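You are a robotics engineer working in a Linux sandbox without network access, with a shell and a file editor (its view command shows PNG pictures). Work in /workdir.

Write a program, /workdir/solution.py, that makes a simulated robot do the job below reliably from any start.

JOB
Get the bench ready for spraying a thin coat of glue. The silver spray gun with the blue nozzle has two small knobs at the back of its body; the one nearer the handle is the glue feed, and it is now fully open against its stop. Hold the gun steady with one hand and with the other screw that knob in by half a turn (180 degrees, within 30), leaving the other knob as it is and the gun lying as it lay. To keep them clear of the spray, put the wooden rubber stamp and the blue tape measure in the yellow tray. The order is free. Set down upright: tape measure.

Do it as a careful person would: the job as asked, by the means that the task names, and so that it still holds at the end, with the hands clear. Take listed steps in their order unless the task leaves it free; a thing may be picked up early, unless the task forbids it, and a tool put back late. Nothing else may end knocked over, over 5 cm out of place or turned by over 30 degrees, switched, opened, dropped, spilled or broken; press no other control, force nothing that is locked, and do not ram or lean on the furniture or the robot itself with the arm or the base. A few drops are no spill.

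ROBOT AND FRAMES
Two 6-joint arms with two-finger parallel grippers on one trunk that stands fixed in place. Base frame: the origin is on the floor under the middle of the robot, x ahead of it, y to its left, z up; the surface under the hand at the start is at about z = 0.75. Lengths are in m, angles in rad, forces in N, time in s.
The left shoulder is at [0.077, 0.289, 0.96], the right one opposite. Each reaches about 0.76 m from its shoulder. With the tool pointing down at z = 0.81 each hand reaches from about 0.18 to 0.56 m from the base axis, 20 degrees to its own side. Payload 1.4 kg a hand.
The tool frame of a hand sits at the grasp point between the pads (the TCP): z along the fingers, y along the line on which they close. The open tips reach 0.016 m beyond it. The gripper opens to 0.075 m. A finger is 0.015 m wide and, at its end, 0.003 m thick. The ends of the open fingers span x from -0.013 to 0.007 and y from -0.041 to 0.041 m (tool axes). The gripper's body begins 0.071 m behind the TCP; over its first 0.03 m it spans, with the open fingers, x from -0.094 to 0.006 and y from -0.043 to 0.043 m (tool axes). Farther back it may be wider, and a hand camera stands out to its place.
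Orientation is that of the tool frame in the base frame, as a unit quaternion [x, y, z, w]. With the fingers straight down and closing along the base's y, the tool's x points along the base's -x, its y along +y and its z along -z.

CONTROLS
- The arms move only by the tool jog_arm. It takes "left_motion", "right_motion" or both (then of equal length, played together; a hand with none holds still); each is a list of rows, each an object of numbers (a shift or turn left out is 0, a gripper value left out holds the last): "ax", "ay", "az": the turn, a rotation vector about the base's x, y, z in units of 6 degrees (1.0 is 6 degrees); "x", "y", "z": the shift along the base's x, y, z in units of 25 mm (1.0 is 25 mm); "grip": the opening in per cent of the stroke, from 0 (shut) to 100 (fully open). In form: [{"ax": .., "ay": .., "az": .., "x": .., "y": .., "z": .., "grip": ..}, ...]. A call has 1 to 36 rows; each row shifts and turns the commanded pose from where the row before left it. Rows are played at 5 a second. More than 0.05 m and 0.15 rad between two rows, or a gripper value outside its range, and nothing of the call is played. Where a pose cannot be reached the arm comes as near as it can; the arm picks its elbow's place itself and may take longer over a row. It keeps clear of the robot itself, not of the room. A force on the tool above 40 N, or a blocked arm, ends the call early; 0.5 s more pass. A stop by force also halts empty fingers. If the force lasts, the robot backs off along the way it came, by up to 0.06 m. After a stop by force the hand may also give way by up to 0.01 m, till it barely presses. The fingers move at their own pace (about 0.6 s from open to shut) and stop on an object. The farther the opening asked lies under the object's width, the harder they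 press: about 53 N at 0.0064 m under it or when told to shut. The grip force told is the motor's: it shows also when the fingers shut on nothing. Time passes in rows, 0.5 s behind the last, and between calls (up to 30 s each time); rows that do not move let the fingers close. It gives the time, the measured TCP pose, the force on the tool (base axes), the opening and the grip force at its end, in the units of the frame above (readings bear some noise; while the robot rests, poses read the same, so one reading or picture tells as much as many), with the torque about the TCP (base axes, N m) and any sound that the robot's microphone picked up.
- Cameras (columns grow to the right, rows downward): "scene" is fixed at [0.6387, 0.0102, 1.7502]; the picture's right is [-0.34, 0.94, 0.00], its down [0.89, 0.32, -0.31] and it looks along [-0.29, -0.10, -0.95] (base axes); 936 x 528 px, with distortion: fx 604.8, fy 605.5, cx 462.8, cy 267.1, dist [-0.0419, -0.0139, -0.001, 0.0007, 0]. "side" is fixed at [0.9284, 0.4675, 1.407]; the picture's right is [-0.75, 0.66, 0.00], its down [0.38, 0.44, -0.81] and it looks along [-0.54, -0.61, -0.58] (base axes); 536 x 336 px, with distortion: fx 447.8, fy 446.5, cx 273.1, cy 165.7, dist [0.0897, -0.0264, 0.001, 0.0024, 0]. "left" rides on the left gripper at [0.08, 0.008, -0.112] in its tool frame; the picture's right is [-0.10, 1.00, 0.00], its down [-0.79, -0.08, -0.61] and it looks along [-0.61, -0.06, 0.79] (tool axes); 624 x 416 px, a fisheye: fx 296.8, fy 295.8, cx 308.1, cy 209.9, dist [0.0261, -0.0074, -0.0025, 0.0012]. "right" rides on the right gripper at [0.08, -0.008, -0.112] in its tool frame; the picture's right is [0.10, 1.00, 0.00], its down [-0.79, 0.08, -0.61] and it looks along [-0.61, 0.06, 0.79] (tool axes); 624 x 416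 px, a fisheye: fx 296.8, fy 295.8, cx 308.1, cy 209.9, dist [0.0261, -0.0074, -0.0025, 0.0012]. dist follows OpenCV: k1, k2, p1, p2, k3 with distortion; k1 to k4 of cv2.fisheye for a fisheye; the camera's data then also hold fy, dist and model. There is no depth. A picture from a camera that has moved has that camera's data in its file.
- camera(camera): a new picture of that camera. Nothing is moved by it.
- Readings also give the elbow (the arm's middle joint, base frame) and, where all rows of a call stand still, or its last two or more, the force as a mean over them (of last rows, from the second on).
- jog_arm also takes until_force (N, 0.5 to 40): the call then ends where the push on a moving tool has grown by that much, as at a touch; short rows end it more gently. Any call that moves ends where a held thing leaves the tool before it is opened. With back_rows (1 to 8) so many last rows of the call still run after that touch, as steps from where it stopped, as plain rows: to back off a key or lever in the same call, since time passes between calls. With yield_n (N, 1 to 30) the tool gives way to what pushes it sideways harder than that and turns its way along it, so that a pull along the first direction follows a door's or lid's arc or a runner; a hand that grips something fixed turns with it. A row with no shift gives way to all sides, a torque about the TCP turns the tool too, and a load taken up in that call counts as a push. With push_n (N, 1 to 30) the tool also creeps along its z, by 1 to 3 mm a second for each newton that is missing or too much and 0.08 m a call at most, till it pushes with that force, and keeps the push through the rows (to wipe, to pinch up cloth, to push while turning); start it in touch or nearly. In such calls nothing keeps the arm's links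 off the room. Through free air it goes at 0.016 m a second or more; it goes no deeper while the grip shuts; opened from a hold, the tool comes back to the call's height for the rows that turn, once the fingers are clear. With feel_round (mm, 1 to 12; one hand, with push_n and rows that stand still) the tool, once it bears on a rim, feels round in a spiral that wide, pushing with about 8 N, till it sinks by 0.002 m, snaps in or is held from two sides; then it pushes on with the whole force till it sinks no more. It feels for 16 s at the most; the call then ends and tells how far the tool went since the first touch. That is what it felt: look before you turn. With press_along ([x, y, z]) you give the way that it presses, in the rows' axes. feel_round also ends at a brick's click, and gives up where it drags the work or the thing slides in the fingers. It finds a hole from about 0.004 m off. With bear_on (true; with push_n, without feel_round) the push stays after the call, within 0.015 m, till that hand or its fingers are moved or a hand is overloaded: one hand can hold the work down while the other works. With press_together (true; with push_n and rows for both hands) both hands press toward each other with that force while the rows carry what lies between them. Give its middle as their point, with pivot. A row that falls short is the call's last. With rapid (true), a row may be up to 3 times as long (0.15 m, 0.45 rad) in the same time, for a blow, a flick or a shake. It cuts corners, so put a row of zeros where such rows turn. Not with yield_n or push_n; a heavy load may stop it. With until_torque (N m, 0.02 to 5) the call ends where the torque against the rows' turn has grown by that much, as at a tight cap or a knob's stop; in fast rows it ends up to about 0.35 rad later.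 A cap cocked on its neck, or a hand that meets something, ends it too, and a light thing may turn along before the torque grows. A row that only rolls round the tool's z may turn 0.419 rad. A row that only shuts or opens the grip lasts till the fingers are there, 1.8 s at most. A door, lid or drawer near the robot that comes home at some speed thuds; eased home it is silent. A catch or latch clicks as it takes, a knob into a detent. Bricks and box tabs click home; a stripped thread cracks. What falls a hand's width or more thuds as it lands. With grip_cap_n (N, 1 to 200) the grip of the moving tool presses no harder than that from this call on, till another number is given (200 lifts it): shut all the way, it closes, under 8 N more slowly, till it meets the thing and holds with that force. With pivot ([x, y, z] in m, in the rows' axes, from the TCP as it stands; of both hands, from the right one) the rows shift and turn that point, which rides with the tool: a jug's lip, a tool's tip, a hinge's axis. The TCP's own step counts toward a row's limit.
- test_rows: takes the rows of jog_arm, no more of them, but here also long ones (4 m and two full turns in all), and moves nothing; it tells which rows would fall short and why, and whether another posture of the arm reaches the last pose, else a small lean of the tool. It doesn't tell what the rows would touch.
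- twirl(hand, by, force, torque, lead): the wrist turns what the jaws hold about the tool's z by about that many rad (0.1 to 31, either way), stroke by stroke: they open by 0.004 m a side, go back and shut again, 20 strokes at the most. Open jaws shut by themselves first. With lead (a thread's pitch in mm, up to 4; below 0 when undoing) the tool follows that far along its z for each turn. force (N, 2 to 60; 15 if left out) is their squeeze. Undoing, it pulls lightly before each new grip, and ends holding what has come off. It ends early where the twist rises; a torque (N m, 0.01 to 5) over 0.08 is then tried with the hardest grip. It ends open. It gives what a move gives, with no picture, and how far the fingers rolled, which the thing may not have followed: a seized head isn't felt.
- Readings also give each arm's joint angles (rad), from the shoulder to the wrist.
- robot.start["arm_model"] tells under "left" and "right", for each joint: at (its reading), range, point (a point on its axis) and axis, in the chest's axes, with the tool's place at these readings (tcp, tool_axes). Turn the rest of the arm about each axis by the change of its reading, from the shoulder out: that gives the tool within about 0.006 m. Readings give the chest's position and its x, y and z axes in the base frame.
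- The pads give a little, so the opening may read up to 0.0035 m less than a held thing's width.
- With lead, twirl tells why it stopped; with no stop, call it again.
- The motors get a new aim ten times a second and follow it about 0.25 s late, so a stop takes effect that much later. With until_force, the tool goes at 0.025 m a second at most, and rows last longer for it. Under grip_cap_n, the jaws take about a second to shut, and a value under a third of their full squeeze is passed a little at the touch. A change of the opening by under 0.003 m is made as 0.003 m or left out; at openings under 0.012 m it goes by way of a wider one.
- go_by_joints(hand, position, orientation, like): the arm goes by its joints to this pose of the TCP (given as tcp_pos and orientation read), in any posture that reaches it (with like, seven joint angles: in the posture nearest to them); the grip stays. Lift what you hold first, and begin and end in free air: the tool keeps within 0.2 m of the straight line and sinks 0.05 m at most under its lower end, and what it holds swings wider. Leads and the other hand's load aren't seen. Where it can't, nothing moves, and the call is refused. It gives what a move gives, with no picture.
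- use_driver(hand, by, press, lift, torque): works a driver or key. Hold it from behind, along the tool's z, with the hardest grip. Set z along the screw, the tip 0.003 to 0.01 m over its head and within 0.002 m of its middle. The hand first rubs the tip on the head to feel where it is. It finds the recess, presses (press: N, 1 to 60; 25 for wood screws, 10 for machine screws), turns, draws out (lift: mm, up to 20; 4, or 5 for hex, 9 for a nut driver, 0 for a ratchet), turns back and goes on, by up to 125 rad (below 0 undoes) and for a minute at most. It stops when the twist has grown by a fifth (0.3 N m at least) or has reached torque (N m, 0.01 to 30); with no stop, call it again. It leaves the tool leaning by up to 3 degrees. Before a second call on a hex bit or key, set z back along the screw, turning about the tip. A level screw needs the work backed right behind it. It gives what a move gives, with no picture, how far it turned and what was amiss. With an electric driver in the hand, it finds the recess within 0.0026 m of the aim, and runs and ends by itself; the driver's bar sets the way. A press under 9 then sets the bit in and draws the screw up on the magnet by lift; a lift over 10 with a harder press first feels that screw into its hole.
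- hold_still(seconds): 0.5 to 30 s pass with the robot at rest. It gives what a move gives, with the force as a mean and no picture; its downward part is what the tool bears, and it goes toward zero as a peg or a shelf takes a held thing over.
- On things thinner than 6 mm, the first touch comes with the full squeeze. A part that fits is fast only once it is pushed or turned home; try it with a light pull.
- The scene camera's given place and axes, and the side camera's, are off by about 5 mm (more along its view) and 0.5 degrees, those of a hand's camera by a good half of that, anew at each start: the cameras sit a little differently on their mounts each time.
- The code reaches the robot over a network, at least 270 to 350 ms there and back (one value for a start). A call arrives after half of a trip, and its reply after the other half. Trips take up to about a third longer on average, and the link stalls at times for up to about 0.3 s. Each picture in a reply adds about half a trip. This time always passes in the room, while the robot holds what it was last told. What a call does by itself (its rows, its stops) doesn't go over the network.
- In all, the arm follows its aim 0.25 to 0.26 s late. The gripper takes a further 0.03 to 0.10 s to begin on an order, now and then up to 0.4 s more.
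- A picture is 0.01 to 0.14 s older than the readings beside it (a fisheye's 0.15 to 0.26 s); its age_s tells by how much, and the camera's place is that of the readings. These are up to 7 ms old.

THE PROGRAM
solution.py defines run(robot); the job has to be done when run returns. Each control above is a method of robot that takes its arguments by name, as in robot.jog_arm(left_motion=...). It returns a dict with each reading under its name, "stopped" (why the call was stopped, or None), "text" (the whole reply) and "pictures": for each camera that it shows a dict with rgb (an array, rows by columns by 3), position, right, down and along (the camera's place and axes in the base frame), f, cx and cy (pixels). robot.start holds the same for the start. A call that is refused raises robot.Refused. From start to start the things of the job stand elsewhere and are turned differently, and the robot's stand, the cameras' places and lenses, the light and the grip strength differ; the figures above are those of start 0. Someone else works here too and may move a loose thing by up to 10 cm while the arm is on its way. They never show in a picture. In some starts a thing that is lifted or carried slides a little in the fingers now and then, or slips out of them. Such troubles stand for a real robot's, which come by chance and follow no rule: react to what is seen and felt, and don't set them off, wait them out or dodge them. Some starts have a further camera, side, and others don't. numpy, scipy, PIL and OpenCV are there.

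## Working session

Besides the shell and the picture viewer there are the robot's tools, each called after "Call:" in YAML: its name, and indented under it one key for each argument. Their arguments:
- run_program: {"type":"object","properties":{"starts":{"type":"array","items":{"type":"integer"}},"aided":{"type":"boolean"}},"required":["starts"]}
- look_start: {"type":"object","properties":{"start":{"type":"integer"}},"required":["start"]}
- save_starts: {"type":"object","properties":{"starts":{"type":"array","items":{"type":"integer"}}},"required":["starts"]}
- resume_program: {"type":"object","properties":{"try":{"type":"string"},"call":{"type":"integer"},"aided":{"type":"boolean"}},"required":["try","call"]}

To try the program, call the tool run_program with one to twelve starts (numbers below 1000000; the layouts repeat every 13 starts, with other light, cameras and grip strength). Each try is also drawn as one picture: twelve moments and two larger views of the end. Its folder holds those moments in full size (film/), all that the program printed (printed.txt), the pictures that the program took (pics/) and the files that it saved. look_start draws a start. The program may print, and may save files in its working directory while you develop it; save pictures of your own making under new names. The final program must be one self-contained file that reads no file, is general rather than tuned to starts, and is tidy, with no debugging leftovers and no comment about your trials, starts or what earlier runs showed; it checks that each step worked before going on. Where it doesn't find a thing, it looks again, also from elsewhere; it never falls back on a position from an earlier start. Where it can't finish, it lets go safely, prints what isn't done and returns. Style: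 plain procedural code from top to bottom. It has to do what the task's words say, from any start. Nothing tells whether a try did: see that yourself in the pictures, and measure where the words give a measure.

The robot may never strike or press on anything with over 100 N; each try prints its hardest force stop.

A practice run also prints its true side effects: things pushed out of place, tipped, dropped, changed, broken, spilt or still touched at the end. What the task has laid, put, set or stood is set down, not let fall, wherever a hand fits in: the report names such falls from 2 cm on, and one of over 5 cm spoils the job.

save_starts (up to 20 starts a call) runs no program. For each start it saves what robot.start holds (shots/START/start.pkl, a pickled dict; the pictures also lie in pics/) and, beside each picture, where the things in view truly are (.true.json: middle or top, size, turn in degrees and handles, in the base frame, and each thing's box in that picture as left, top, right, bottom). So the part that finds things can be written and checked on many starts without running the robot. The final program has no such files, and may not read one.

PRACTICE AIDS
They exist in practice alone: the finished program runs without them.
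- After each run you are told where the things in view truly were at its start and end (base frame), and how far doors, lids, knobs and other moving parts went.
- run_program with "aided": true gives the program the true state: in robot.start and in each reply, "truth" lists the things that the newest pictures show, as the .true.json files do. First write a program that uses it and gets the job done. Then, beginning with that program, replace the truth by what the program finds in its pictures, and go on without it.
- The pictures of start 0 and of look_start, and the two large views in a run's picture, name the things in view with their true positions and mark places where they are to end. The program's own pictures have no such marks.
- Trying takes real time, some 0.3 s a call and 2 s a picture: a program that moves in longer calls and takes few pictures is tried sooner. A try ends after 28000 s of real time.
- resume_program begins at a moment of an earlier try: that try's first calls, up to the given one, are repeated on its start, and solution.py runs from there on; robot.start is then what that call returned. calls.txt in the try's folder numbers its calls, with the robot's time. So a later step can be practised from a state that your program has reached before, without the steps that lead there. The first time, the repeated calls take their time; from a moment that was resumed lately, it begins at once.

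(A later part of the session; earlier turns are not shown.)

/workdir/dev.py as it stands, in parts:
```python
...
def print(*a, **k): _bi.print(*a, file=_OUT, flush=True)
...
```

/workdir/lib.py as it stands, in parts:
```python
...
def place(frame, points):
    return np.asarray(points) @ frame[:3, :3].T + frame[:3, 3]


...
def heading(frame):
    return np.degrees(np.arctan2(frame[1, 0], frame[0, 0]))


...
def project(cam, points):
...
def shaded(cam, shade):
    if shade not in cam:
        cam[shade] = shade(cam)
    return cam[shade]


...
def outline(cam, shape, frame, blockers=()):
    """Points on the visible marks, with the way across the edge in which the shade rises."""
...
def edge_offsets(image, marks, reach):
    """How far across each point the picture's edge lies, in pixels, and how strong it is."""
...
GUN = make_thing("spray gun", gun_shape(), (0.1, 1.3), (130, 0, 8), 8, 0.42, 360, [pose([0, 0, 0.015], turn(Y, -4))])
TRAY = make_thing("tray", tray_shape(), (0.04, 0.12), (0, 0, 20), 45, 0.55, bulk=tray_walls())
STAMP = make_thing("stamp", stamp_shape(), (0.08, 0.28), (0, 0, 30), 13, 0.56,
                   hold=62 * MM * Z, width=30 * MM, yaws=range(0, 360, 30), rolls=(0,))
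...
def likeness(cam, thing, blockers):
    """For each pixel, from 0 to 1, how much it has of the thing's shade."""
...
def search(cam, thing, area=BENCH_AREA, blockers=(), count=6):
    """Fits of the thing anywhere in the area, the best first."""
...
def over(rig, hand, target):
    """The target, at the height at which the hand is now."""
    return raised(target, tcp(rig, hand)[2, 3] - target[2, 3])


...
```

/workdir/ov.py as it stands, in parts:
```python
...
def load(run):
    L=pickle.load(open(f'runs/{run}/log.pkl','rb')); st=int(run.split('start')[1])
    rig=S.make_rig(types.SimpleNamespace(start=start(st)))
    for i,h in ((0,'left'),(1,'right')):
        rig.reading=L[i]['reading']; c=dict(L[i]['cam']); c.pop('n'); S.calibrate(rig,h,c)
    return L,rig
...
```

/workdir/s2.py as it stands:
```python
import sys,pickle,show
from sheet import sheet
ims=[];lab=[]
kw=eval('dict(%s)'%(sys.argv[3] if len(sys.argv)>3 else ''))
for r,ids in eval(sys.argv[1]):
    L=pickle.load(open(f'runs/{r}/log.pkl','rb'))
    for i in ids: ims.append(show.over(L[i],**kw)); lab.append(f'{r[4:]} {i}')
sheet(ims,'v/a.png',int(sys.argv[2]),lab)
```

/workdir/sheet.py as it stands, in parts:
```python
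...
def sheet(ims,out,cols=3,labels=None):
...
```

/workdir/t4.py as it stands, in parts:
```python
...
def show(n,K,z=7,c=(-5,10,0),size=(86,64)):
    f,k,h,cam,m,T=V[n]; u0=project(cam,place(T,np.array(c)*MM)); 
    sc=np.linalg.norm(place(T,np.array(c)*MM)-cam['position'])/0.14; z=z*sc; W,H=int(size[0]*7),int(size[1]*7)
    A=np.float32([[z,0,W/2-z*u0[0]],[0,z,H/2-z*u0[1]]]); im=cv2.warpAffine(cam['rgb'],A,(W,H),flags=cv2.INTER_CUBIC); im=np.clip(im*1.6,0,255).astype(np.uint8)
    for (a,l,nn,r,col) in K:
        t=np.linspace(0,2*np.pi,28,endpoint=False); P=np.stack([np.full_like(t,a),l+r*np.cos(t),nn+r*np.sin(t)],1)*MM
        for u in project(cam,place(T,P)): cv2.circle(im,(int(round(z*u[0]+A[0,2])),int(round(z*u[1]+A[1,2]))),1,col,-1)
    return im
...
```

```bash
cd /workdir && cat show.py sheet.py && python3 s2.py "[('017_start51',(3,7,13))]" 2 "z=0.95,gain=1.3" && for s in 46 50; do echo == $s; cat runs/017_start$s/out.txt | cut -c1-170; done
```

```text
import sys,pickle,cv2,numpy as np; from sheet import sheet
def over(e,z=1.5,gain=1.5,fits=True,crop=None):
    im=e['cam']['rgb']; o=np.zeros(2)
    if crop: im=im[crop[1]:crop[3],crop[0]:crop[2]]; o=np.array(crop[:2])
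    im=np.ascontiguousarray(np.clip(cv2.resize(im,None,fx=z,fy=z,interpolation=cv2.INTER_CUBIC)*gain,0,255).astype(np.uint8))
    if fits:
        for f in e.get('chosen') or e['fits']:
            for u in f['pixels']-o: cv2.circle(im,tuple(np.round((u+0.5)*z-0.5).astype(int).tolist()),1,(0,255,0) if f['support']>0.45 else (255,0,0),-1)
    return im
if __name__=='__main__':
    L=pickle.load(open(f'runs/{sys.argv[1]}/log.pkl','rb')); ids=eval(sys.argv[2]); kw=eval('dict(%s)'%(sys.argv[4] if len(sys.argv)>4 else ''))
    sheet([over(L[i],**kw) for i in ids],'v/a.png',int(sys.argv[3]),ids)
import sys,pickle,cv2,numpy as np
def sheet(ims,out,cols=3,labels=None):
    H=max(i.shape[0] for i in ims); W=max(i.shape[1] for i in ims)
    rows=(len(ims)+cols-1)//cols
    S=np.zeros((rows*H,cols*W,3),np.uint8)
    for k,i in enumerate(ims):
        if i.ndim==2: i=np.dstack([i]*3)
        i=np.ascontiguousarray(np.clip(i,0,255).astype(np.uint8)); cv2.putText(i,str(labels[k] if labels else k),(4,16),0,0.55,(255,255,0),1)
        S[k//cols*H:k//cols*H+i.shape[0],k%cols*W:k%cols*W+i.shape[1]]=i
    cv2.imwrite(out,S[...,::-1])
== 46
SURVEY t9 pics 3 {'spray': '555 -107 21', 'tray': '327 -56 34', 'tape ': '484 131 50', 'stamp': '322 -233 53'}
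PLAN t9 tape measure left lean 12 spot [-40.0   0.0] -90
  pic 3 tape measure sup 0.89 sh 1.00 off [-18.5   1.7  -5.5] [ -2.3   2.7  -1.8] z -2
  pic 4 tape measure sup 0.83 sh 1.00 off [  1.6   0.1   0.3] [ -3.3   3.9   0.1] z -2
  pic 5 tape measure sup 0.87 sh 0.86 off [  3.9   2.3   0.7] [ -0.8   1.0  -1.8] z -1
  grip left 31.8 mm 51 N 
   t38 l 17 ask [ 99.0 -51.2  53.2 -99.0 -99.0 -99.0] short [474.2 -39.4  42.3 -128.6 -133.7 -860.1] mm [-133.5 -139.2   6.8] F [  0.8  -0.3   0.9] stopped in row 6 (left
Looking again: the tape measure is not in the fingers.
SURVEY t45 pics 7 {'spray': '555 -107 21', 'tray': '327 -56 34', 'tape ': '467 122 39', 'stamp': '322 -232 55'}
PLAN t45 tape measure left lean 12 spot [-40.0   0.0] -90
  pic 7 tape measure sup 0.89 sh 1.00 off [-17.2   0.9  -4.7] [ -1.8   2.7  -2.2] z -2
  pic 8 tape measure sup 0.82 sh 1.00 off [  2.3   1.4   0.5] [ -0.8   2.3   0.4] z -2
  pic 9 tape measure sup 0.89 sh 0.85 off [  2.1   1.5   0.9] [ -0.7   1.9  -0.4] z -1
  grip left 31.8 mm 51 N 
  pic 10 tray sup 0.83 sh 0.83 off [-14.0  -3.2  -3.1] [ -1.1   1.3  -2.6] z -3
     in hand [  0.9  -0.2   7.0] [ -0.3   0.6  -0.3]
  pic 11 tray sup 0.74 sh 0.76 off [  1.4  -0.2   0.8] [ -0.1   0.0  -0.0] z -2
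     in hand [  0.7  -0.1   6.8] [ -0.6  -0.1  -0.4]
  set down: ended [ -0.0  -4.5  10.9]
SURVEY t109 pics 13 {'spray': '555 -107 21', 'tray': '327 -56 35', 'tape ': '293 -81 124', 'stamp': '321 -233 54'}
PLAN t109 stamp right lean 0 spot [ 20.0   0.0] 75
  pic 13 stamp sup 0.95 sh 1.00 off [ -6.6  15.8  -0.5] [  1.9  -0.9  -1.3] z -1
  pic 14 stamp sup 0.76 sh 1.00 off [ -2.2  -2.4  -0.3] [  1.9  -1.9   0.2] z -1
  pic 15 stamp sup 0.74 sh 0.97 off [ -2.0  -4.1   4.9] [  0.7  -5.1   0.2] z 4
  grip right 29.6 mm 50 N 
  pic 16 tray sup 0.97 sh 0.59 off [-18.9  30.7   3.7] [  3.1  -2.5  -3.5] z 2
     in hand [ -3.9   2.8   8.7] [ -3.5  -3.2   0.1]
  pic 17 tray sup 0.96 sh 0.55 off [ -3.5  -5.2   1.1] [  2.1   0.2  -0.3] z 3
     in hand [ -2.2   2.5   5.1] [ -1.5  -1.4   0.5]
  set down: ended [ -1.8  -3.0   6.6]
  weak search 18 tray ['0.56', '0.10']
SURVEY t157 pics 19 {'spray': '555 -107 21', 'tray': '351 -40 35', 'tape ': '293 -81 124', 'stamp': '337 -43 110'}
  pic 19 l sup [0.7] moved [-15.9   4.4   7.2] corner [ 46.0  76.4 119.7] roll -47.7 w 74.6 
  pic 20 l sup [0.68] moved [  1.1  -2.5  -1.9] corner [ 37.2  89.1  34.7] roll -49.7 w 74.6 
  pic 21 l sup [0.53, 0.52] moved [  0.7  -0.2  -0.5] corner [ 40.3  67.4  13.6] roll -49.9 w 19.6 
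  pic 22 l sup [0.45, 0.45] moved [ -0.1   2.6   0.5] corner [ 43.7  50.7   3.1] roll -49.9 w 19.6 
  pic 23 l sup [0.48, 0.48] moved [  0.6   1.0  -0.2] corner [ 45.8  50.4   5.7] roll -50.1 w 19.6 
  pic 24 l sup [0.45, 0.45] moved [ -2.4  -0.5   0.3] corner [ 52.9  43.1  -0.4] roll -50.4 w 19.6 
  grip left 9.4 mm 32 N 
  pic 25 r sup [0.67] moved [-13.6  11.7  14.4] corner [-27.0 -12.7  97.6] roll -3.9 w 75.0 
  pic 26 r sup [0.62] moved [ -2.9  -3.3   0.1] corner [-41.5   1.0  47.4] roll 0.5 w 75.0 
  pic 27 r sup [0.48, 0.49] moved [ -3.4  -7.4   2.7] corner [-24.8  -0.9   7.2] roll 28.7 w 75.0 
  pic 28 r sup [0.47, 0.47] moved [  0.5  -0.8   0.1] corner [-31.0  -4.3  11.2] roll 28.8 w 75.0 
  pic 29 r sup [0.64, 0.64] moved [  0.4   8.7  -3.9] corner [-33.9  -5.3  19.2] roll -8.8 w 75.0 
  pic 30 r sup [0.57, 0.57] moved [  0.6  -0.9  -0.4] corner [-30.9   2.8  14.4] roll -8.2 w 75.0 
  pic 31 r sup [0.51, 0.51] moved [ -1.5  -0.8   0.4] corner [-25.5  -0.4  -3.8] roll -8.0 w 75.0 
  pic 32 r sup [0.48, 0.48] moved [ -0.4   0.1  -0.0] corner [-19.5  -0.9  -4.0] roll -7.6 w 75.0 
  pic 33 r sup [0.51, 0.51] moved [  0.2   1.8  -0.1] corner [-18.6  -2.5  -2.8] roll -8.0 w 75.0 
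  grip right 16.3 mm 20 N 
STROKE asked 36.0 turned 34.9 sum 34.9 bend [ -1.0  -7.8   4.3 -25.8  12.6   6.6]
  pic 34 r sup [0.5, 0.51] moved [ -0.3   0.5   0.1] corner [-28.7  -2.1  -2.7] roll -7.8 w 75.0 
  pic 35 r sup [0.53, 0.53] moved [ -0.2   0.3  -0.2] corner [-19.0  -2.0  -3.4] roll -8.0 w 75.0 
  pic 36 r sup [0.55, 0.57] moved [ -0.3   0.3   0.1] corner [-18.3  -1.7  -3.1] roll -7.7 w 75.0 
  grip right 16.3 mm 20 N 
STROKE asked 36.0 turned 35.4 sum 70.3 bend [ -1.0  -7.8   4.3 -25.8  12.6   6.6]
  pic 37 r sup [0.51, 0.51] moved [ -0.2   1.2  -0.3] corner [-27.5  -2.4  -1.3] roll -7.6 w 75.0 
  pic 38 r sup [0.54, 0.54] moved [  0.6   0.2  -0.9] corner [-19.0  -0.6  -0.8] roll -7.7 w 75.0 
  pic 39 r sup [0.5, 0.5] moved [ -0.5   0.4   0.0] corner [-17.5  -1.7  -2.0] roll -8.2 w 75.0 
  grip right 16.3 mm 20 N 
STROKE asked 36.0 turned 35.3 sum 105.7 bend [ -1.0  -7.8   4.3 -25.8  12.6   6.6]
  pic 40 r sup [0.5, 0.5] moved [  0.2   0.3   0.2] corner [-29.0  -1.4  -2.0] roll -7.6 w 75.0 
  pic 41 r sup [0.52, 0.52] moved [ -0.8   0.1   0.2] corner [-25.7  -1.7  -3.1] roll -8.0 w 75.0 
  pic 42 r sup [0.54, 0.54] moved [  0.4   0.2  -0.7] corner [-19.5  -1.2  -1.7] roll -7.9 w 75.0 
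  pic 43 r sup [0.53, 0.53] moved [ -0.0  -0.1   0.0] corner [-18.1  -1.1  -2.2] roll -7.8 w 75.0 
  grip right 16.3 mm 19 N 
STROKE asked 36.0 turned 35.4 sum 141.1 bend [ -1.0  -7.8   4.3 -25.8  12.6   6.6]
  pic 44 r sup [0.51, 0.52] moved [ -0.4   1.0  -0.2] corner [-29.9  -2.2  -0.5] roll -7.6 w 75.0 
  pic 45 r sup [0.51, 0.51] moved [ -0.2  -0.4   0.5] corner [-27.6  -0.7  -2.8] roll -7.9 w 75.0 
  pic 46 r sup [0.56, 0.56] moved [  0.5  -0.6  -0.8] corner [-19.8   0.2  -1.0] roll -7.6 w 75.0 
  pic 47 r sup [0.55, 0.55] moved [ -0.7   0.3   0.2] corner [-20.0  -1.5  -2.9] roll -7.8 w 75.0 
  pic 48 r sup [0.53, 0.53] moved [  0.3   1.5   0.3] corner [-19.5  -2.2  -2.8] roll -8.2 w 75.0 
  pic 49 r sup [0.57, 0.57] moved [  0.3  -0.4  -0.7] corner [-17.5  -0.5  -1.5] roll -7.5 w 75.0 
  grip right 16.3 mm 19 N 
STROKE asked 36.0 turned 35.0 sum 176.0 bend [ -1.0  -7.8   4.3 -25.8  12.6   6.6]
  weak search 50 tray ['0.55', '0.09']
SURVEY t417 pics 51 {'spray': '553 -110 22', 'tray': '351 -40 35', 'tape ': '293 -81 124', 'stamp': '337 -43 111'}
== 50
SURVEY t8 pics 3 {'spray': '549 -95 20', 'tray': '305 163 79', 'tape ': '440 163 131', 'stamp': '276 6 146'}
PLAN t8 tape measure left lean 0 spot [ 40.0   0.0] 90
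  pic 3 tape measure sup 0.89 sh 1.00 off [ -6.2 -23.8  -8.7] [ -2.2  -0.4   0.4] z -4
  pic 4 tape measure sup 0.84 sh 1.00 off [ -1.0   2.8   2.3] [ -0.8   0.9   0.1] z -2
  pic 5 tape measure sup 0.84 sh 1.00 off [ -1.3   4.5   1.3] [  0.3   2.2   0.4] z -0
  grip left 31.9 mm 50 N 
  pic 6 tray sup 0.94 sh 0.66 off [ -9.8 -23.0   8.6] [ -1.2  -2.1  -0.6] z -1
     in hand [ -1.4   0.2  -0.7] [  1.0  -2.2  -0.5]
  pic 7 tray sup 0.77 sh 0.74 off [ -0.5   1.1  -0.1] [ -0.9   0.7  -0.7] z -1
     in hand [ -1.3  -1.0   0.5] [  1.2   0.3   0.9]
  set down: ended [ -2.5   1.8   5.8]
SURVEY t63 pics 9 {'spray': '550 -96 22', 'tray': '307 154 79', 'tape ': '308 202 169', 'stamp': '276 7 147'}
PLAN t63 stamp left lean 0 spot [-40.0   0.0] 120
  pic 9 stamp sup 0.83 sh 1.00 off [-23.3 -35.2   1.7] [ -2.5   2.1  10.6] z -0
  pic 10 stamp sup 0.86 sh 1.00 off [  1.1   2.0  -4.9] [ -1.5   2.1  -0.2] z -5
  pic 11 stamp sup 0.76 sh 0.93 off [  2.0   3.6   6.3] [ -5.2   1.2   0.3] z 1
  grip left 29.6 mm 50 N 
  pic 12 tray sup 0.99 sh 0.66 off [-12.4 -19.2 -15.7] [ -4.7   2.2  -0.5] z -7
     in hand [  0.2  -2.5   3.2] [  2.0  -4.0  -1.1]
  pic 13 tray sup 1.00 sh 0.66 off [  0.1   1.8   1.1] [ -0.3  -1.3   0.1] z -6
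     in hand [ -0.3  -2.9   5.6] [  1.6  -0.8  -0.4]
  set down: ended [ -0.5   1.7   7.1]
SURVEY t116 pics 15 {'spray': '550 -96 22', 'tray': '307 156 79', 'tape ': '307 202 169', 'stamp': '295 124 22'}
  pic 15 l sup [0.64] moved [ -6.4 -16.2  13.3] corner [ 49.4  96.0 115.6] roll -45.3 w 74.8 
  pic 16 l sup [0.43] moved [-18.8  14.8   9.5] corner [ 42.2  72.5  25.8] roll -49.6 w 74.8 
  pic 17 l sup [0.39, 0.39] moved [  1.0   0.5  -0.9] corner [ 42.6  64.8  18.0] roll -49.8 w 20.0 
  pic 18 l sup [0.4, 0.39] moved [  0.9  -1.3  -1.1] corner [ 45.5  55.2   5.2] roll -50.0 w 20.0 
  pic 19 l sup [0.38, 0.38] moved [  0.0   0.5  -1.6] corner [ 50.0  41.3  -0.7] roll -50.4 w 20.0 
  grip left 0.0 mm 8 N 
  pic 20 l sup [0.38, 0.38] moved [  2.4  -2.1   1.0] corner [ 45.1  53.4   5.6] roll -49.8 w 20.0 
  pic 21 l sup [0.38, 0.38] moved [  0.2  -1.9  -1.5] corner [ 51.4  42.6   1.7] roll -50.1 w 20.0 
Looking again: the left hand's camera has lost the gun.
SURVEY t167 pics 25 {'spray': '552 -99 22', 'tray': '307 156 79', 'tape ': '308 202 169', 'stamp': '295 124 22'}
  pic 25 l sup [0.64] moved [ -7.5 -16.2  13.3] corner [ 53.0  93.3 117.7] roll -45.4 w 75.1 
  pic 26 l sup [0.42] moved [-16.7  13.4   8.8] corner [ 42.3  71.9  26.7] roll -49.5 w 75.1 
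  pic 27 l sup [0.4, 0.4] moved [  0.7   0.7  -0.9] corner [ 41.9  63.8  17.4] roll -49.7 w 20.3 
  pic 28 l sup [0.41, 0.41] moved [  0.4  -1.0  -1.4] corner [ 48.3  52.6   5.7] roll -50.0 w 20.3 
Looking again: the left hand's camera has lost the gun.
SURVEY t204 pics 32 {'spray': '552 -99 22', 'tray': '307 156 79', 'tape ': '308 202 169', 'stamp': '295 125 22'}
  pic 32 l sup [0.62] moved [ -7.4 -15.0  14.3] corner [ 50.5  94.9 112.1] roll -45.3 w 75.1 
  pic 33 l sup [0.55] moved [ -6.9   5.1   2.6] corner [ 42.0  81.6  33.6] roll -50.0 w 75.1 
  pic 34 l sup [0.49, 0.49] moved [  3.2  -1.8  -2.6] corner [ 42.7  66.0  18.4] roll -50.8 w 19.7 
  pic 35 l sup [0.45, 0.45] moved [  0.3   0.2  -0.7] corner [ 47.7  51.6   5.9] roll -50.2 w 19.7 
  pic 36 l sup [0.42, 0.42] moved [ -1.8  -0.3  -0.2] corner [ 53.1  43.2   0.6] roll -50.3 w 19.7 
  grip left 9.3 mm 32 N 
  pic 37 r sup [0.64] moved [-16.6 -13.6   2.6] corner [-27.7   9.2 104.0] roll -2.2 w 75.1 
  pic 38 r sup [0.58] moved [  2.2   1.8  -1.1] corner [-44.2  -0.1  46.5] roll 0.0 w 75.1 
  pic 39 r sup [0.46, 0.46] moved [  3.1   2.8   2.5] corner [-33.3  -8.2   9.6] roll 27.5 w 75.1 
  pic 40 r sup [0.56, 0.56] moved [ -3.3  -2.8  -1.2] corner [-26.5   2.5  14.8] roll -7.5 w 75.1 
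  pic 41 r sup [0.49, 0.5] moved [ -0.1   1.9   0.6] corner [-26.5  -2.9  -4.5] roll -8.1 w 75.1 
  pic 42 r sup [0.5, 0.49] moved [ -0.1  -0.1   0.6] corner [-16.2  -2.1  -4.2] roll -7.9 w 75.1 
  grip right 16.5 mm 19 N 
STROKE asked 36.0 turned 35.5 sum 35.5 bend [  3.3   2.8   1.2  14.8 -18.6  -7.0]
  pic 43 r sup [0.53, 0.53] moved [  0.2  -1.2  -0.8] corner [-26.1  -0.7  -1.4] roll -7.7 w 75.1 
  pic 44 r sup [0.52, 0.52] moved [ -0.1   1.2   0.4] corner [-17.6  -2.6  -3.2] roll -7.6 w 75.1 
  grip right 16.5 mm 19 N 
STROKE asked 36.0 turned 35.7 sum 71.2 bend [  3.3   2.8   1.2  14.8 -18.6  -7.0]
  pic 45 r sup [0.52, 0.52] moved [ -0.3   1.1  -0.6] corner [-28.8  -3.4  -4.8] roll -7.6 w 75.1 
  pic 46 r sup [0.47, 0.47] moved [  0.1   0.8   0.6] corner [-19.2  -3.4  -5.3] roll -7.9 w 75.1 
  pic 47 r sup [0.5, 0.49] moved [  0.8  -0.4  -0.7] corner [-18.8  -1.4  -2.8] roll -7.7 w 75.1 
  pic 48 r sup [0.51, 0.51] moved [ -0.4   0.4  -0.3] corner [-16.1  -2.5  -2.3] roll -7.8 w 75.1 
  grip right 16.5 mm 20 N 
STROKE asked 36.0 turned 36.0 sum 107.2 bend [  3.3   2.8   1.2  14.8 -18.6  -7.0]
  pic 49 r sup [0.48, 0.48] moved [ -0.4  -0.4  -0.4] corner [-26.9  -0.9  -3.5] roll -7.9 w 75.1 
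  pic 50 r sup [0.47, 0.47] moved [  0.4   0.2   0.2] corner [-18.4  -1.0  -6.0] roll -7.8 w 75.1 
  pic 51 r sup [0.5, 0.5] moved [  0.1  -0.5   0.2] corner [-16.2  -0.7  -2.1] roll -8.0 w 75.1 
  grip right 16.5 mm 19 N 
STROKE asked 36.0 turned 35.9 sum 143.1 bend [  3.3   2.8   1.2  14.8 -18.6  -7.0]
  pic 52 r sup [0.49, 0.49] moved [  0.1   1.4  -1.5] corner [-28.5  -2.3  -3.3] roll -7.9 w 75.1 
  pic 53 r sup [0.49, 0.49] moved [ -0.0   0.5   0.4] corner [-18.7  -1.9  -5.2] roll -8.0 w 75.1 
  grip right 16.5 mm 19 N 
STROKE asked 36.0 turned 35.8 sum 178.9 bend [  3.3   2.8   1.2  14.8 -18.6  -7.0]
SURVEY t424 pics 55 {'spray': '551 -102 21', 'tray': '307 156 79', 'tape ': '307 202 169', 'stamp': '295 124 23'}
```

View /workdir/v/a.png

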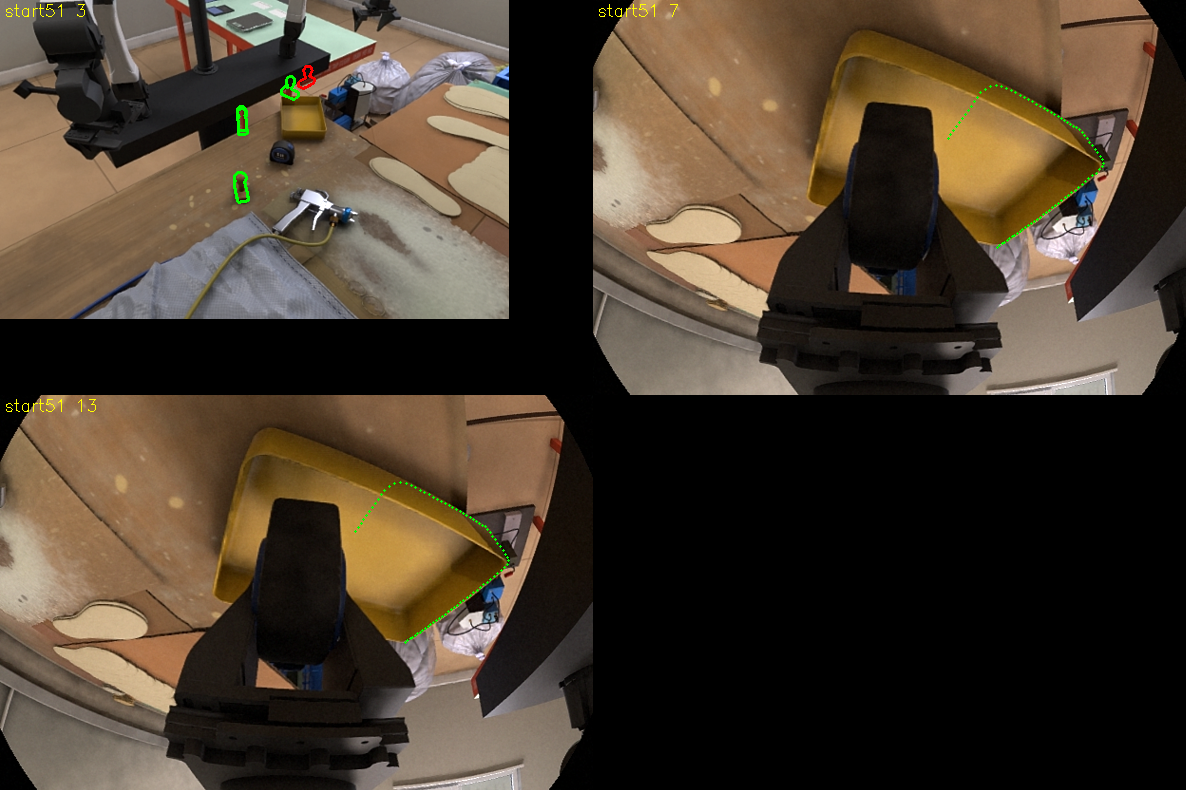

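```bash
cd /workdir && cat src/[a-z]_*.py > lib.py && cat > g1.py <<'E'
import pickle,sys,numpy as np,cv2
from lib import *
import show
from sheet import sheet
np.set_printoptions(precision=1, suppress=True, linewidth=200)
L=pickle.load(open('runs/017_start51/log.pkl','rb'))
e=L[7]
ims=[]
for f in e['fits'][:6]:
    print('%.2f %.2f'%(f['support'],f['share']), f['start'][:3,3]*1000, heading(f['start']), '->', f['frame'][:3,3]*1000, heading(f['frame']))
    ims.append(show.over(dict(cam=e['cam'],fits=[f]),z=0.6))
cam=e['cam']; b=e['fits'][0]['blockers']
ims.append(cv2.resize(likeness(cam,TRAY,b)*255,None,fx=.6,fy=.6))
ims.append(cv2.resize(shaded(cam,yellow)*400,None,fx=.6,fy=.6))
sheet(ims,'v/a.png',3)
E
python3 g1.py; cat truth.py f9.py
```

```text
0.01 0.70 [299.3 151.6 745. ] 138.88388767603314 -> [303.2 150.5 743.9] 139.66708258879572
0.20 0.81 [327.6 165.1 746.2] 136.19618368180616 -> [317.7 169.4 749.7] 138.22832870791873
0.66 0.62 [254.9 272.1 745. ] 45.14040233848359 -> [261.8 270.6 747.3] 48.81518992146066
0.07 0.77 [388.7 172.9 725.6] 14.918129696789432 -> [384.7 174.8 727.3] 14.66022533256436
0.79 0.74 [318.5 127.  817. ] 63.757407731169415 -> [317.6 127.5 815.7] 65.05738079398894
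0.76 0.73 [318.4 125.6 815.4] 63.59264553679818 -> [317.6 127.5 815.6] 65.03706769772673
import json,glob,pickle,sys
def truth(s):
    T={}
    for f in sorted(glob.glob(f'/workdir/shots/{s}/pics/*.true.json')):
        for t in json.load(open(f))['things']: T.setdefault(t['name'],t)
    return T
def start(s): return pickle.load(open(f'/workdir/shots/{s}/start.pkl','rb'))
if __name__=='__main__':
  for s in range(20):
    T=truth(s); d=start(s)
    print(s,list(d['pictures']),d['left_tcp_pos'],d['right_tcp_pos'],d['chest position'], d['pictures']['scene']['position'], d['pictures']['scene']['rgb'].shape)
    for n in ['glue spray gun','check stamp','tape measure','heel pad tray']:
        t=T.get(n); print('   ',n,t and (t['centre'],t['size'],t['yaw'],t['tilt'],t['foot_top_z']))
    for n in ['glue flow knob','spray width knob']:
        t=T.get(n); print('   ',n,t and (t['centre'],t['handles'],t['axis'],t['pivot'],t['now'],t['shut_open']))
    print('    others',[ (n,t.get('centre')) for n,t in T.items() if n not in ['glue spray gun','check stamp','tape measure','heel pad tray','glue flow knob','spray width knob','spray gun trigger','pad tray']])
from lib import *
import pickle,truth,time,sys
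np.set_printoptions(precision=1,suppress=True,linewidth=200)
NAMES={'spray gun':'glue flow knob','tray':'heel pad tray','stamp':'check stamp','tape measure':'tape measure'}
def true_frame(T,th):
    t=T[NAMES[th.name]]
    if th is GUN: return pose(t['pivot'],turn(Z,21)@turn(Y,-4))
    return standing(t['centre'],t['yaw'])
def test(label,cam,T,things,bl=(),area=BENCH_AREA):
    out=label
    for th in things:
        t0=time.time(); F=true_frame(T,th); fits=search(cam,th,area,bl); f=fits[0]
        if f.frame is None: out+=' | none'; continue
        near=lambda g: g.frame is not None and length((g.frame[:3,3]-F[:3,3])[:2])<0.03
        good=[g for g in fits if near(g)]; bad=[g for g in fits if not near(g)]
        dy=(heading(f.frame)-heading(F)+90)%180-90
        out+=' | %s %s %.2f/%.2f bad %.2f/%.2f d%2.0f y%3.0f'%(th.name[:2],'ok ' if near(f) else 'BAD',good[0].score if good else 0,good[0].support if good else 0,bad[0].score,max(b.support for b in bad),length((f.frame[:3,3]-F[:3,3])[:2])*1000 if near(f) else 99,dy)
    print(out,'%.1fs'%(time.time()-t0),flush=True)
if __name__=='__main__':
  for s in (21,23,24,25,26,28,30,32):
    L=pickle.load(open(f'runs/014_start{s}/log.pkl','rb')); T=L[-1]['truth']
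    for i in eval(sys.argv[1]): test(f'{s} {i}',L[i]['cam'],T,(GUN,TRAY,TAPE,STAMP))
```

View /workdir/v/a.png

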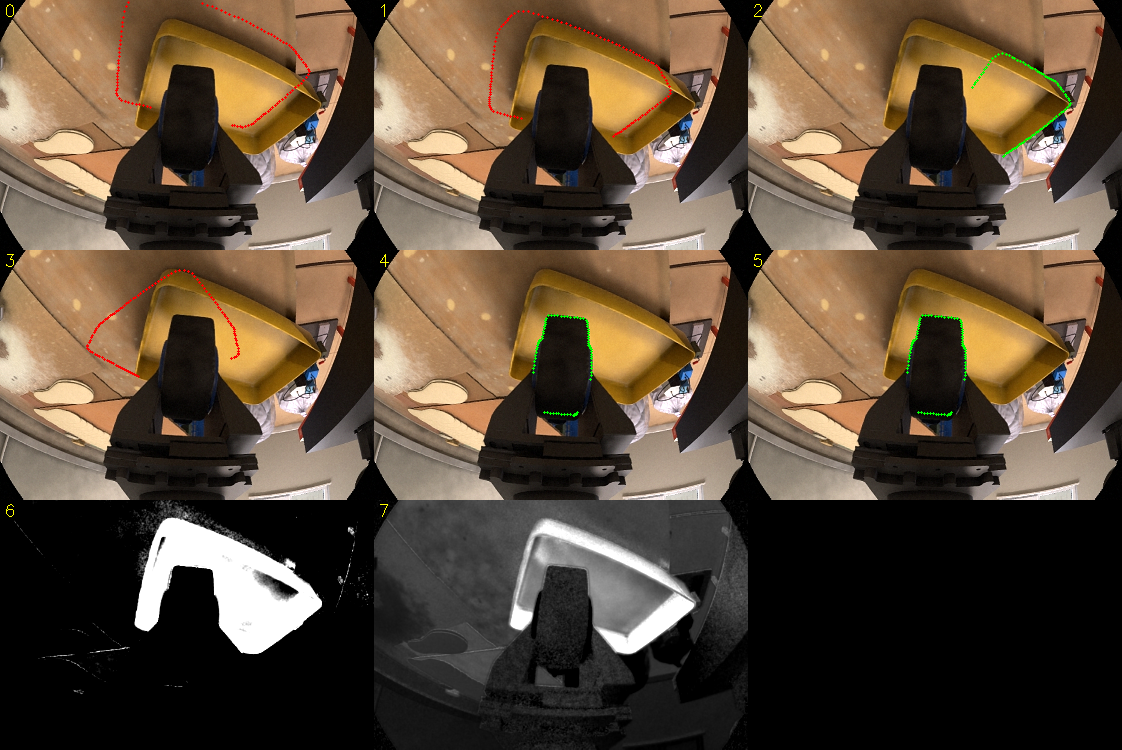

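```bash
cd /workdir && python3 s2.py "[('017_start50',(16,33,19,36))]" 2 "z=1.1,gain=1.3"
```

```text
(no output)
```

View /workdir/v/a.png

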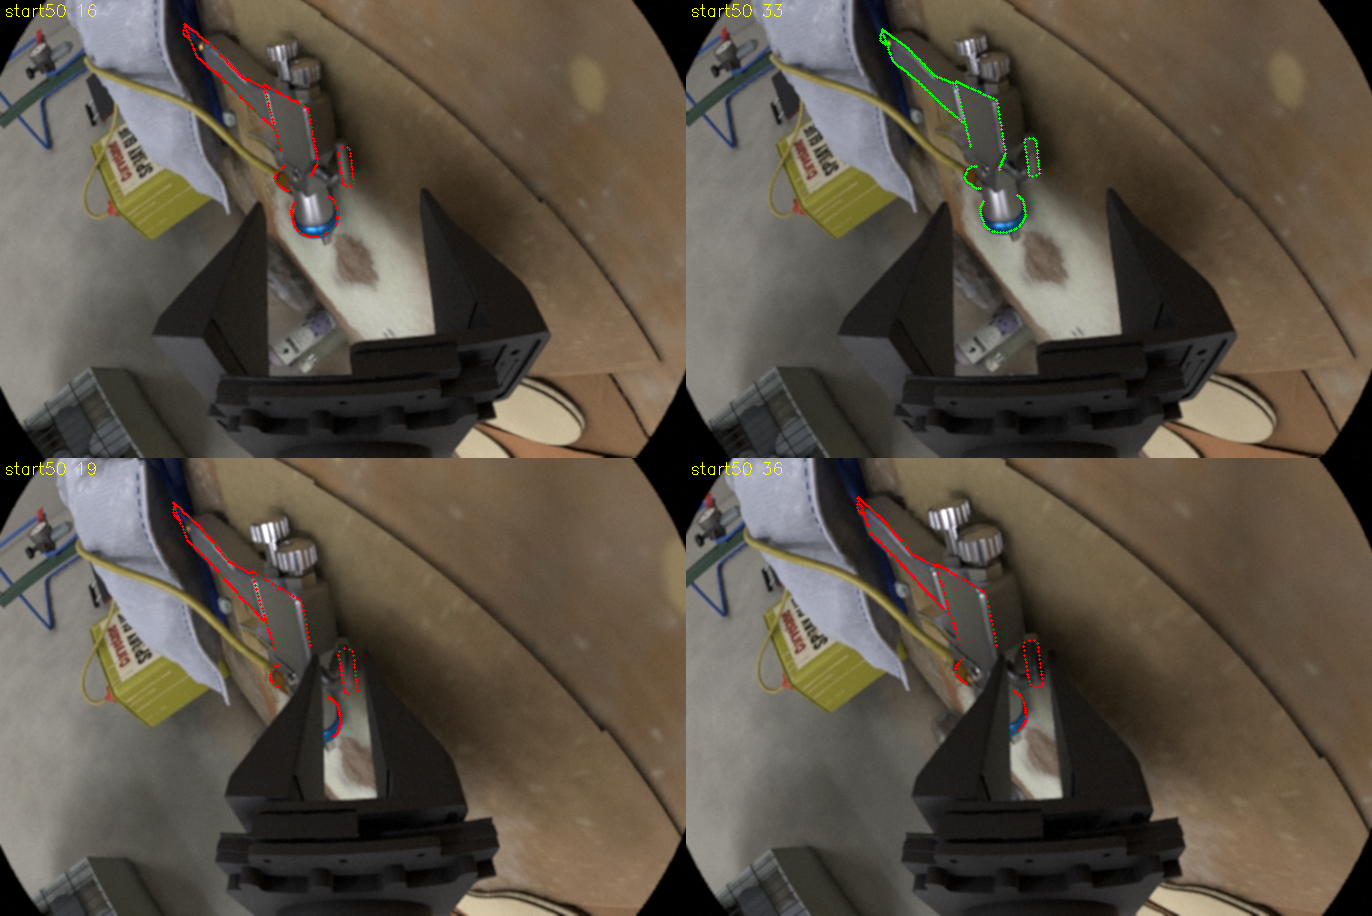

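```bash
cd /workdir && ls runs | tr '\n' ' ' && cat > g2.py <<'E'
import pickle,sys,numpy as np,cv2
from lib import *
from sheet import sheet
def draw(e,shape,frame,bl,z=3,box=None,shade=True):
    cam=e['cam']; m=outline(cam,shape,frame,bl); im=shaded(cam,shape.shade)
    off,st=edge_offsets(im,m,3)
    c=project(cam,place(frame,[[0.04,-0.03,0]]))[0]; r=box or 110
    x0,y0=int(max(0,c[0]-r)),int(max(0,c[1]-r))
    pic=(np.clip((im+0.9)*200,0,255)[...,None]*np.ones(3) if shade else np.clip(cam['rgb']*1.4,0,255)).astype(np.uint8)
    pic=np.ascontiguousarray(cv2.resize(pic[y0:y0+2*r,x0:x0+2*r],None,fx=z,fy=z,interpolation=cv2.INTER_CUBIC))
    for p,o,s in zip(m.pixels,off,st):
        col=(0,255,0) if abs(o)<1.2 and s>0.09 else (0,128,255) if abs(o)<1.2 else (255,0,0)
        cv2.circle(pic,tuple(np.round((p-[x0,y0]+.5)*z-.5).astype(int).tolist()),1,col,-1)
    return pic
if __name__=='__main__':
    ims=[];lab=[]
    for r,ids in eval(sys.argv[1]):
        L=pickle.load(open(f'runs/{r}/log.pkl','rb'))
        for i in ids:
            f=max(L[i]['fits'],key=lambda f:f['support'])
            for sh in (True,False):
                ims.append(draw(L[i],GUN.shape,f['frame'],f['blockers'],shade=sh)); lab.append(f'{r} {i}')
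    sheet(ims,'v/a.png',2,lab)
E
python3 g2.py "[('017_start50',(34,)),('017_start46',(22,))]"
```

```text
002_start0 003_start3 004_start0 005_start3 005_start7 006_start7 007_start7 008_start1 008_start7 009_start1 009_start7 010_start1 010_start3 010_start7 011_start1 011_start3 011_start7 012_start1 012_start3 012_start7 013_start1 013_start3 013_start7 014_start21 014_start23 014_start24 014_start25 014_start26 014_start28 014_start30 014_start32 015_start39 015_start45 015_start49 016_start40 016_start41 016_start42 016_start43 016_start44 016_start46 016_start47 016_start49 017_start46 017_start50 017_start51 017_start52 017_start56 017_start57 
```

View /workdir/v/a.png

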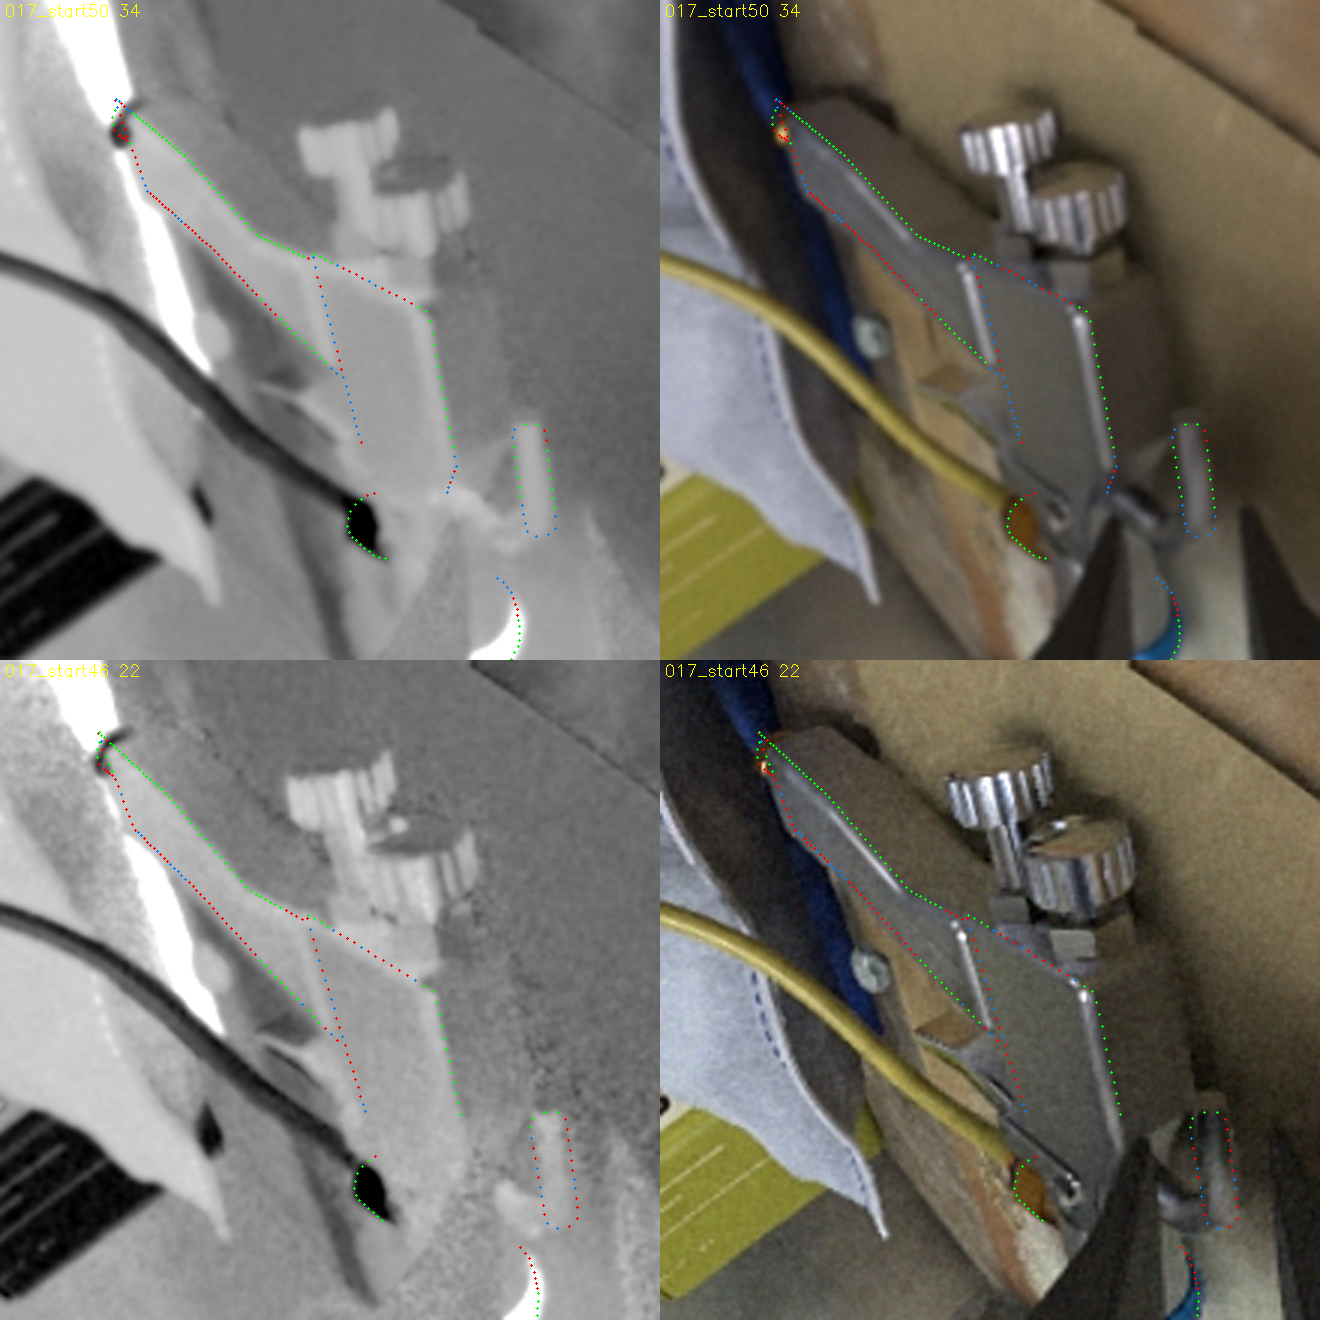

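```bash
cd /workdir && cat > g3.py <<'E'
import pickle,sys,numpy as np,cv2
from lib import *
from sheet import sheet
ims=[];lab=[]
for r,i in eval(sys.argv[1]):
    L=pickle.load(open(f'runs/{r}/log.pkl','rb')); cam=L[i]['cam']
    fits=search(cam,STAMP); lk=likeness(cam,STAMP,[])
    print(r,i,[('%.2f %.2f'%(f.score,f.support),(f.frame[:2,3]*1000).round().tolist(),round(heading(f.frame))) for f in fits[:3]])
    c=project(cam,place(fits[0].frame,[[0,0,0.03]]))[0]; R=40; z=4
    x0,y0=int(c[0]-R),int(c[1]-R)
    m=outline(cam,STAMP.shape,fits[0].frame)
    for k,im in enumerate((np.clip(cam['rgb']*1.2,0,255),np.dstack([lk*255]*3),np.dstack([np.clip(128+200*(shaded(cam,wooden)-np.median(shaded(cam,wooden)[y0:y0+2*R,x0:x0+2*R])),0,255)]*3))):
        pic=np.ascontiguousarray(cv2.resize(im[y0:y0+2*R,x0:x0+2*R].astype(np.uint8),None,fx=z,fy=z,interpolation=cv2.INTER_CUBIC))
        if k==2:
          for p in m.pixels: cv2.circle(pic,tuple(np.round((p-[x0,y0]+.5)*z-.5).astype(int).tolist()),1,(0,255,0),-1)
        ims.append(pic); lab.append(f'{r[4:]} {i}')
sheet(ims,'v/a.png',3,lab)
E
python3 g3.py "[('017_start51',2),('017_start51',3),('017_start46',2)]"
```

```text
017_start51 2 [('0.40 0.34', [403.0, -223.0], 64), ('0.19 0.29', [638.0, -92.0], 112), ('0.19 0.32', [587.0, -219.0], 73)]
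017_start51 3 [('0.77 0.84', [409.0, -198.0], 153), ('0.74 0.79', [204.0, -34.0], 144), ('0.73 0.73', [164.0, -5.0], 145)]
017_start46 2 [('0.87 0.81', [322.0, -233.0], 53), ('0.43 0.49', [503.0, 265.0], 88), ('0.41 0.43', [743.0, 228.0], 166)]
```

View /workdir/v/a.png

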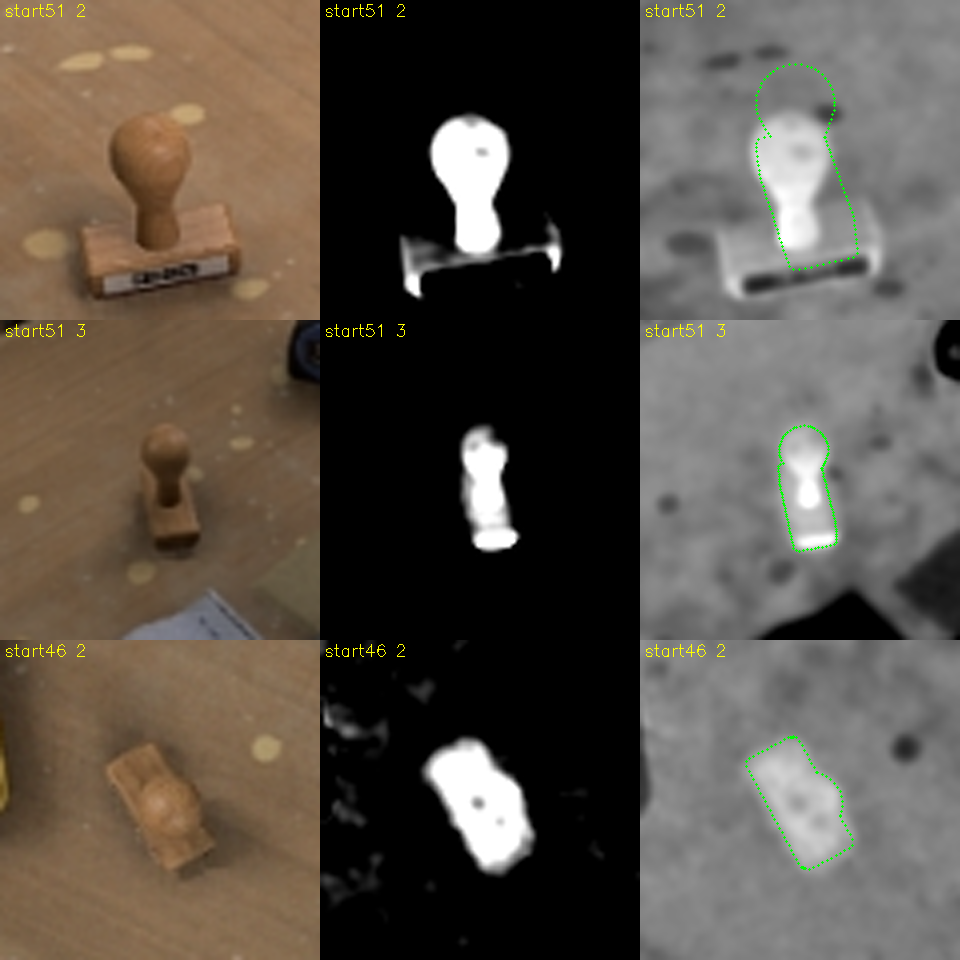

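Call:
save_starts:
  starts: [200,201,202,203,204,205,206,207,208,209,210,211,212,213,214,215,216,217,218,219]

```text
shots/200: start.pkl, pics/000_scene.true.json, pics/000_right.true.json, pics/000_left.true.json, pics/000_side.true.json
shots/201: start.pkl, pics/000_scene.true.json, pics/000_right.true.json, pics/000_left.true.json, pics/000_side.true.json
shots/202: start.pkl, pics/000_scene.true.json, pics/000_right.true.json, pics/000_left.true.json, pics/000_side.true.json
shots/203: start.pkl, pics/000_scene.true.json, pics/000_right.true.json, pics/000_left.true.json, pics/000_side.true.json
shots/204: start.pkl, pics/000_scene.true.json, pics/000_right.true.json, pics/000_left.true.json, pics/000_side.true.json
shots/205: start.pkl, pics/000_scene.true.json, pics/000_right.true.json, pics/000_left.true.json, pics/000_side.true.json
shots/206: start.pkl, pics/000_scene.true.json, pics/000_right.true.json, pics/000_left.true.json, pics/000_side.true.json
shots/207: start.pkl, pics/000_scene.true.json, pics/000_right.true.json, pics/000_left.true.json, pics/000_side.true.json
shots/208: start.pkl, pics/000_scene.true.json, pics/000_right.true.json, pics/000_left.true.json, pics/000_side.true.json
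shots/209: start.pkl, pics/000_scene.true.json, pics/000_right.true.json, pics/000_left.true.json, pics/000_side.true.json
shots/210: start.pkl, pics/000_scene.true.json, pics/000_right.true.json, pics/000_left.true.json, pics/000_side.true.json
shots/211: start.pkl, pics/000_scene.true.json, pics/000_right.true.json, pics/000_left.true.json, pics/000_side.true.json
shots/212: start.pkl, pics/000_scene.true.json, pics/000_right.true.json, pics/000_left.true.json, pics/000_side.true.json
shots/213: start.pkl, pics/000_scene.true.json, pics/000_right.true.json, pics/000_left.true.json, pics/000_side.true.json
shots/214: start.pkl, pics/000_scene.true.json, pics/000_right.true.json, pics/000_left.true.json, pics/000_side.true.json
shots/215: start.pkl, pics/000_scene.true.json, pics/000_right.true.json, pics/000_left.true.json, pics/000_side.true.json
shots/216: start.pkl, pics/000_scene.true.json, pics/000_right.true.json, pics/000_left.true.json, pics/000_side.true.json
shots/217: start.pkl, pics/000_scene.true.json, pics/000_right.true.json, pics/000_left.true.json, pics/000_side.true.json
shots/218: start.pkl, pics/000_scene.true.json, pics/000_right.true.json, pics/000_left.true.json, pics/000_side.true.json
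shots/219: start.pkl, pics/000_scene.true.json, pics/000_right.true.json, pics/000_left.true.json, pics/000_side.true.json
```

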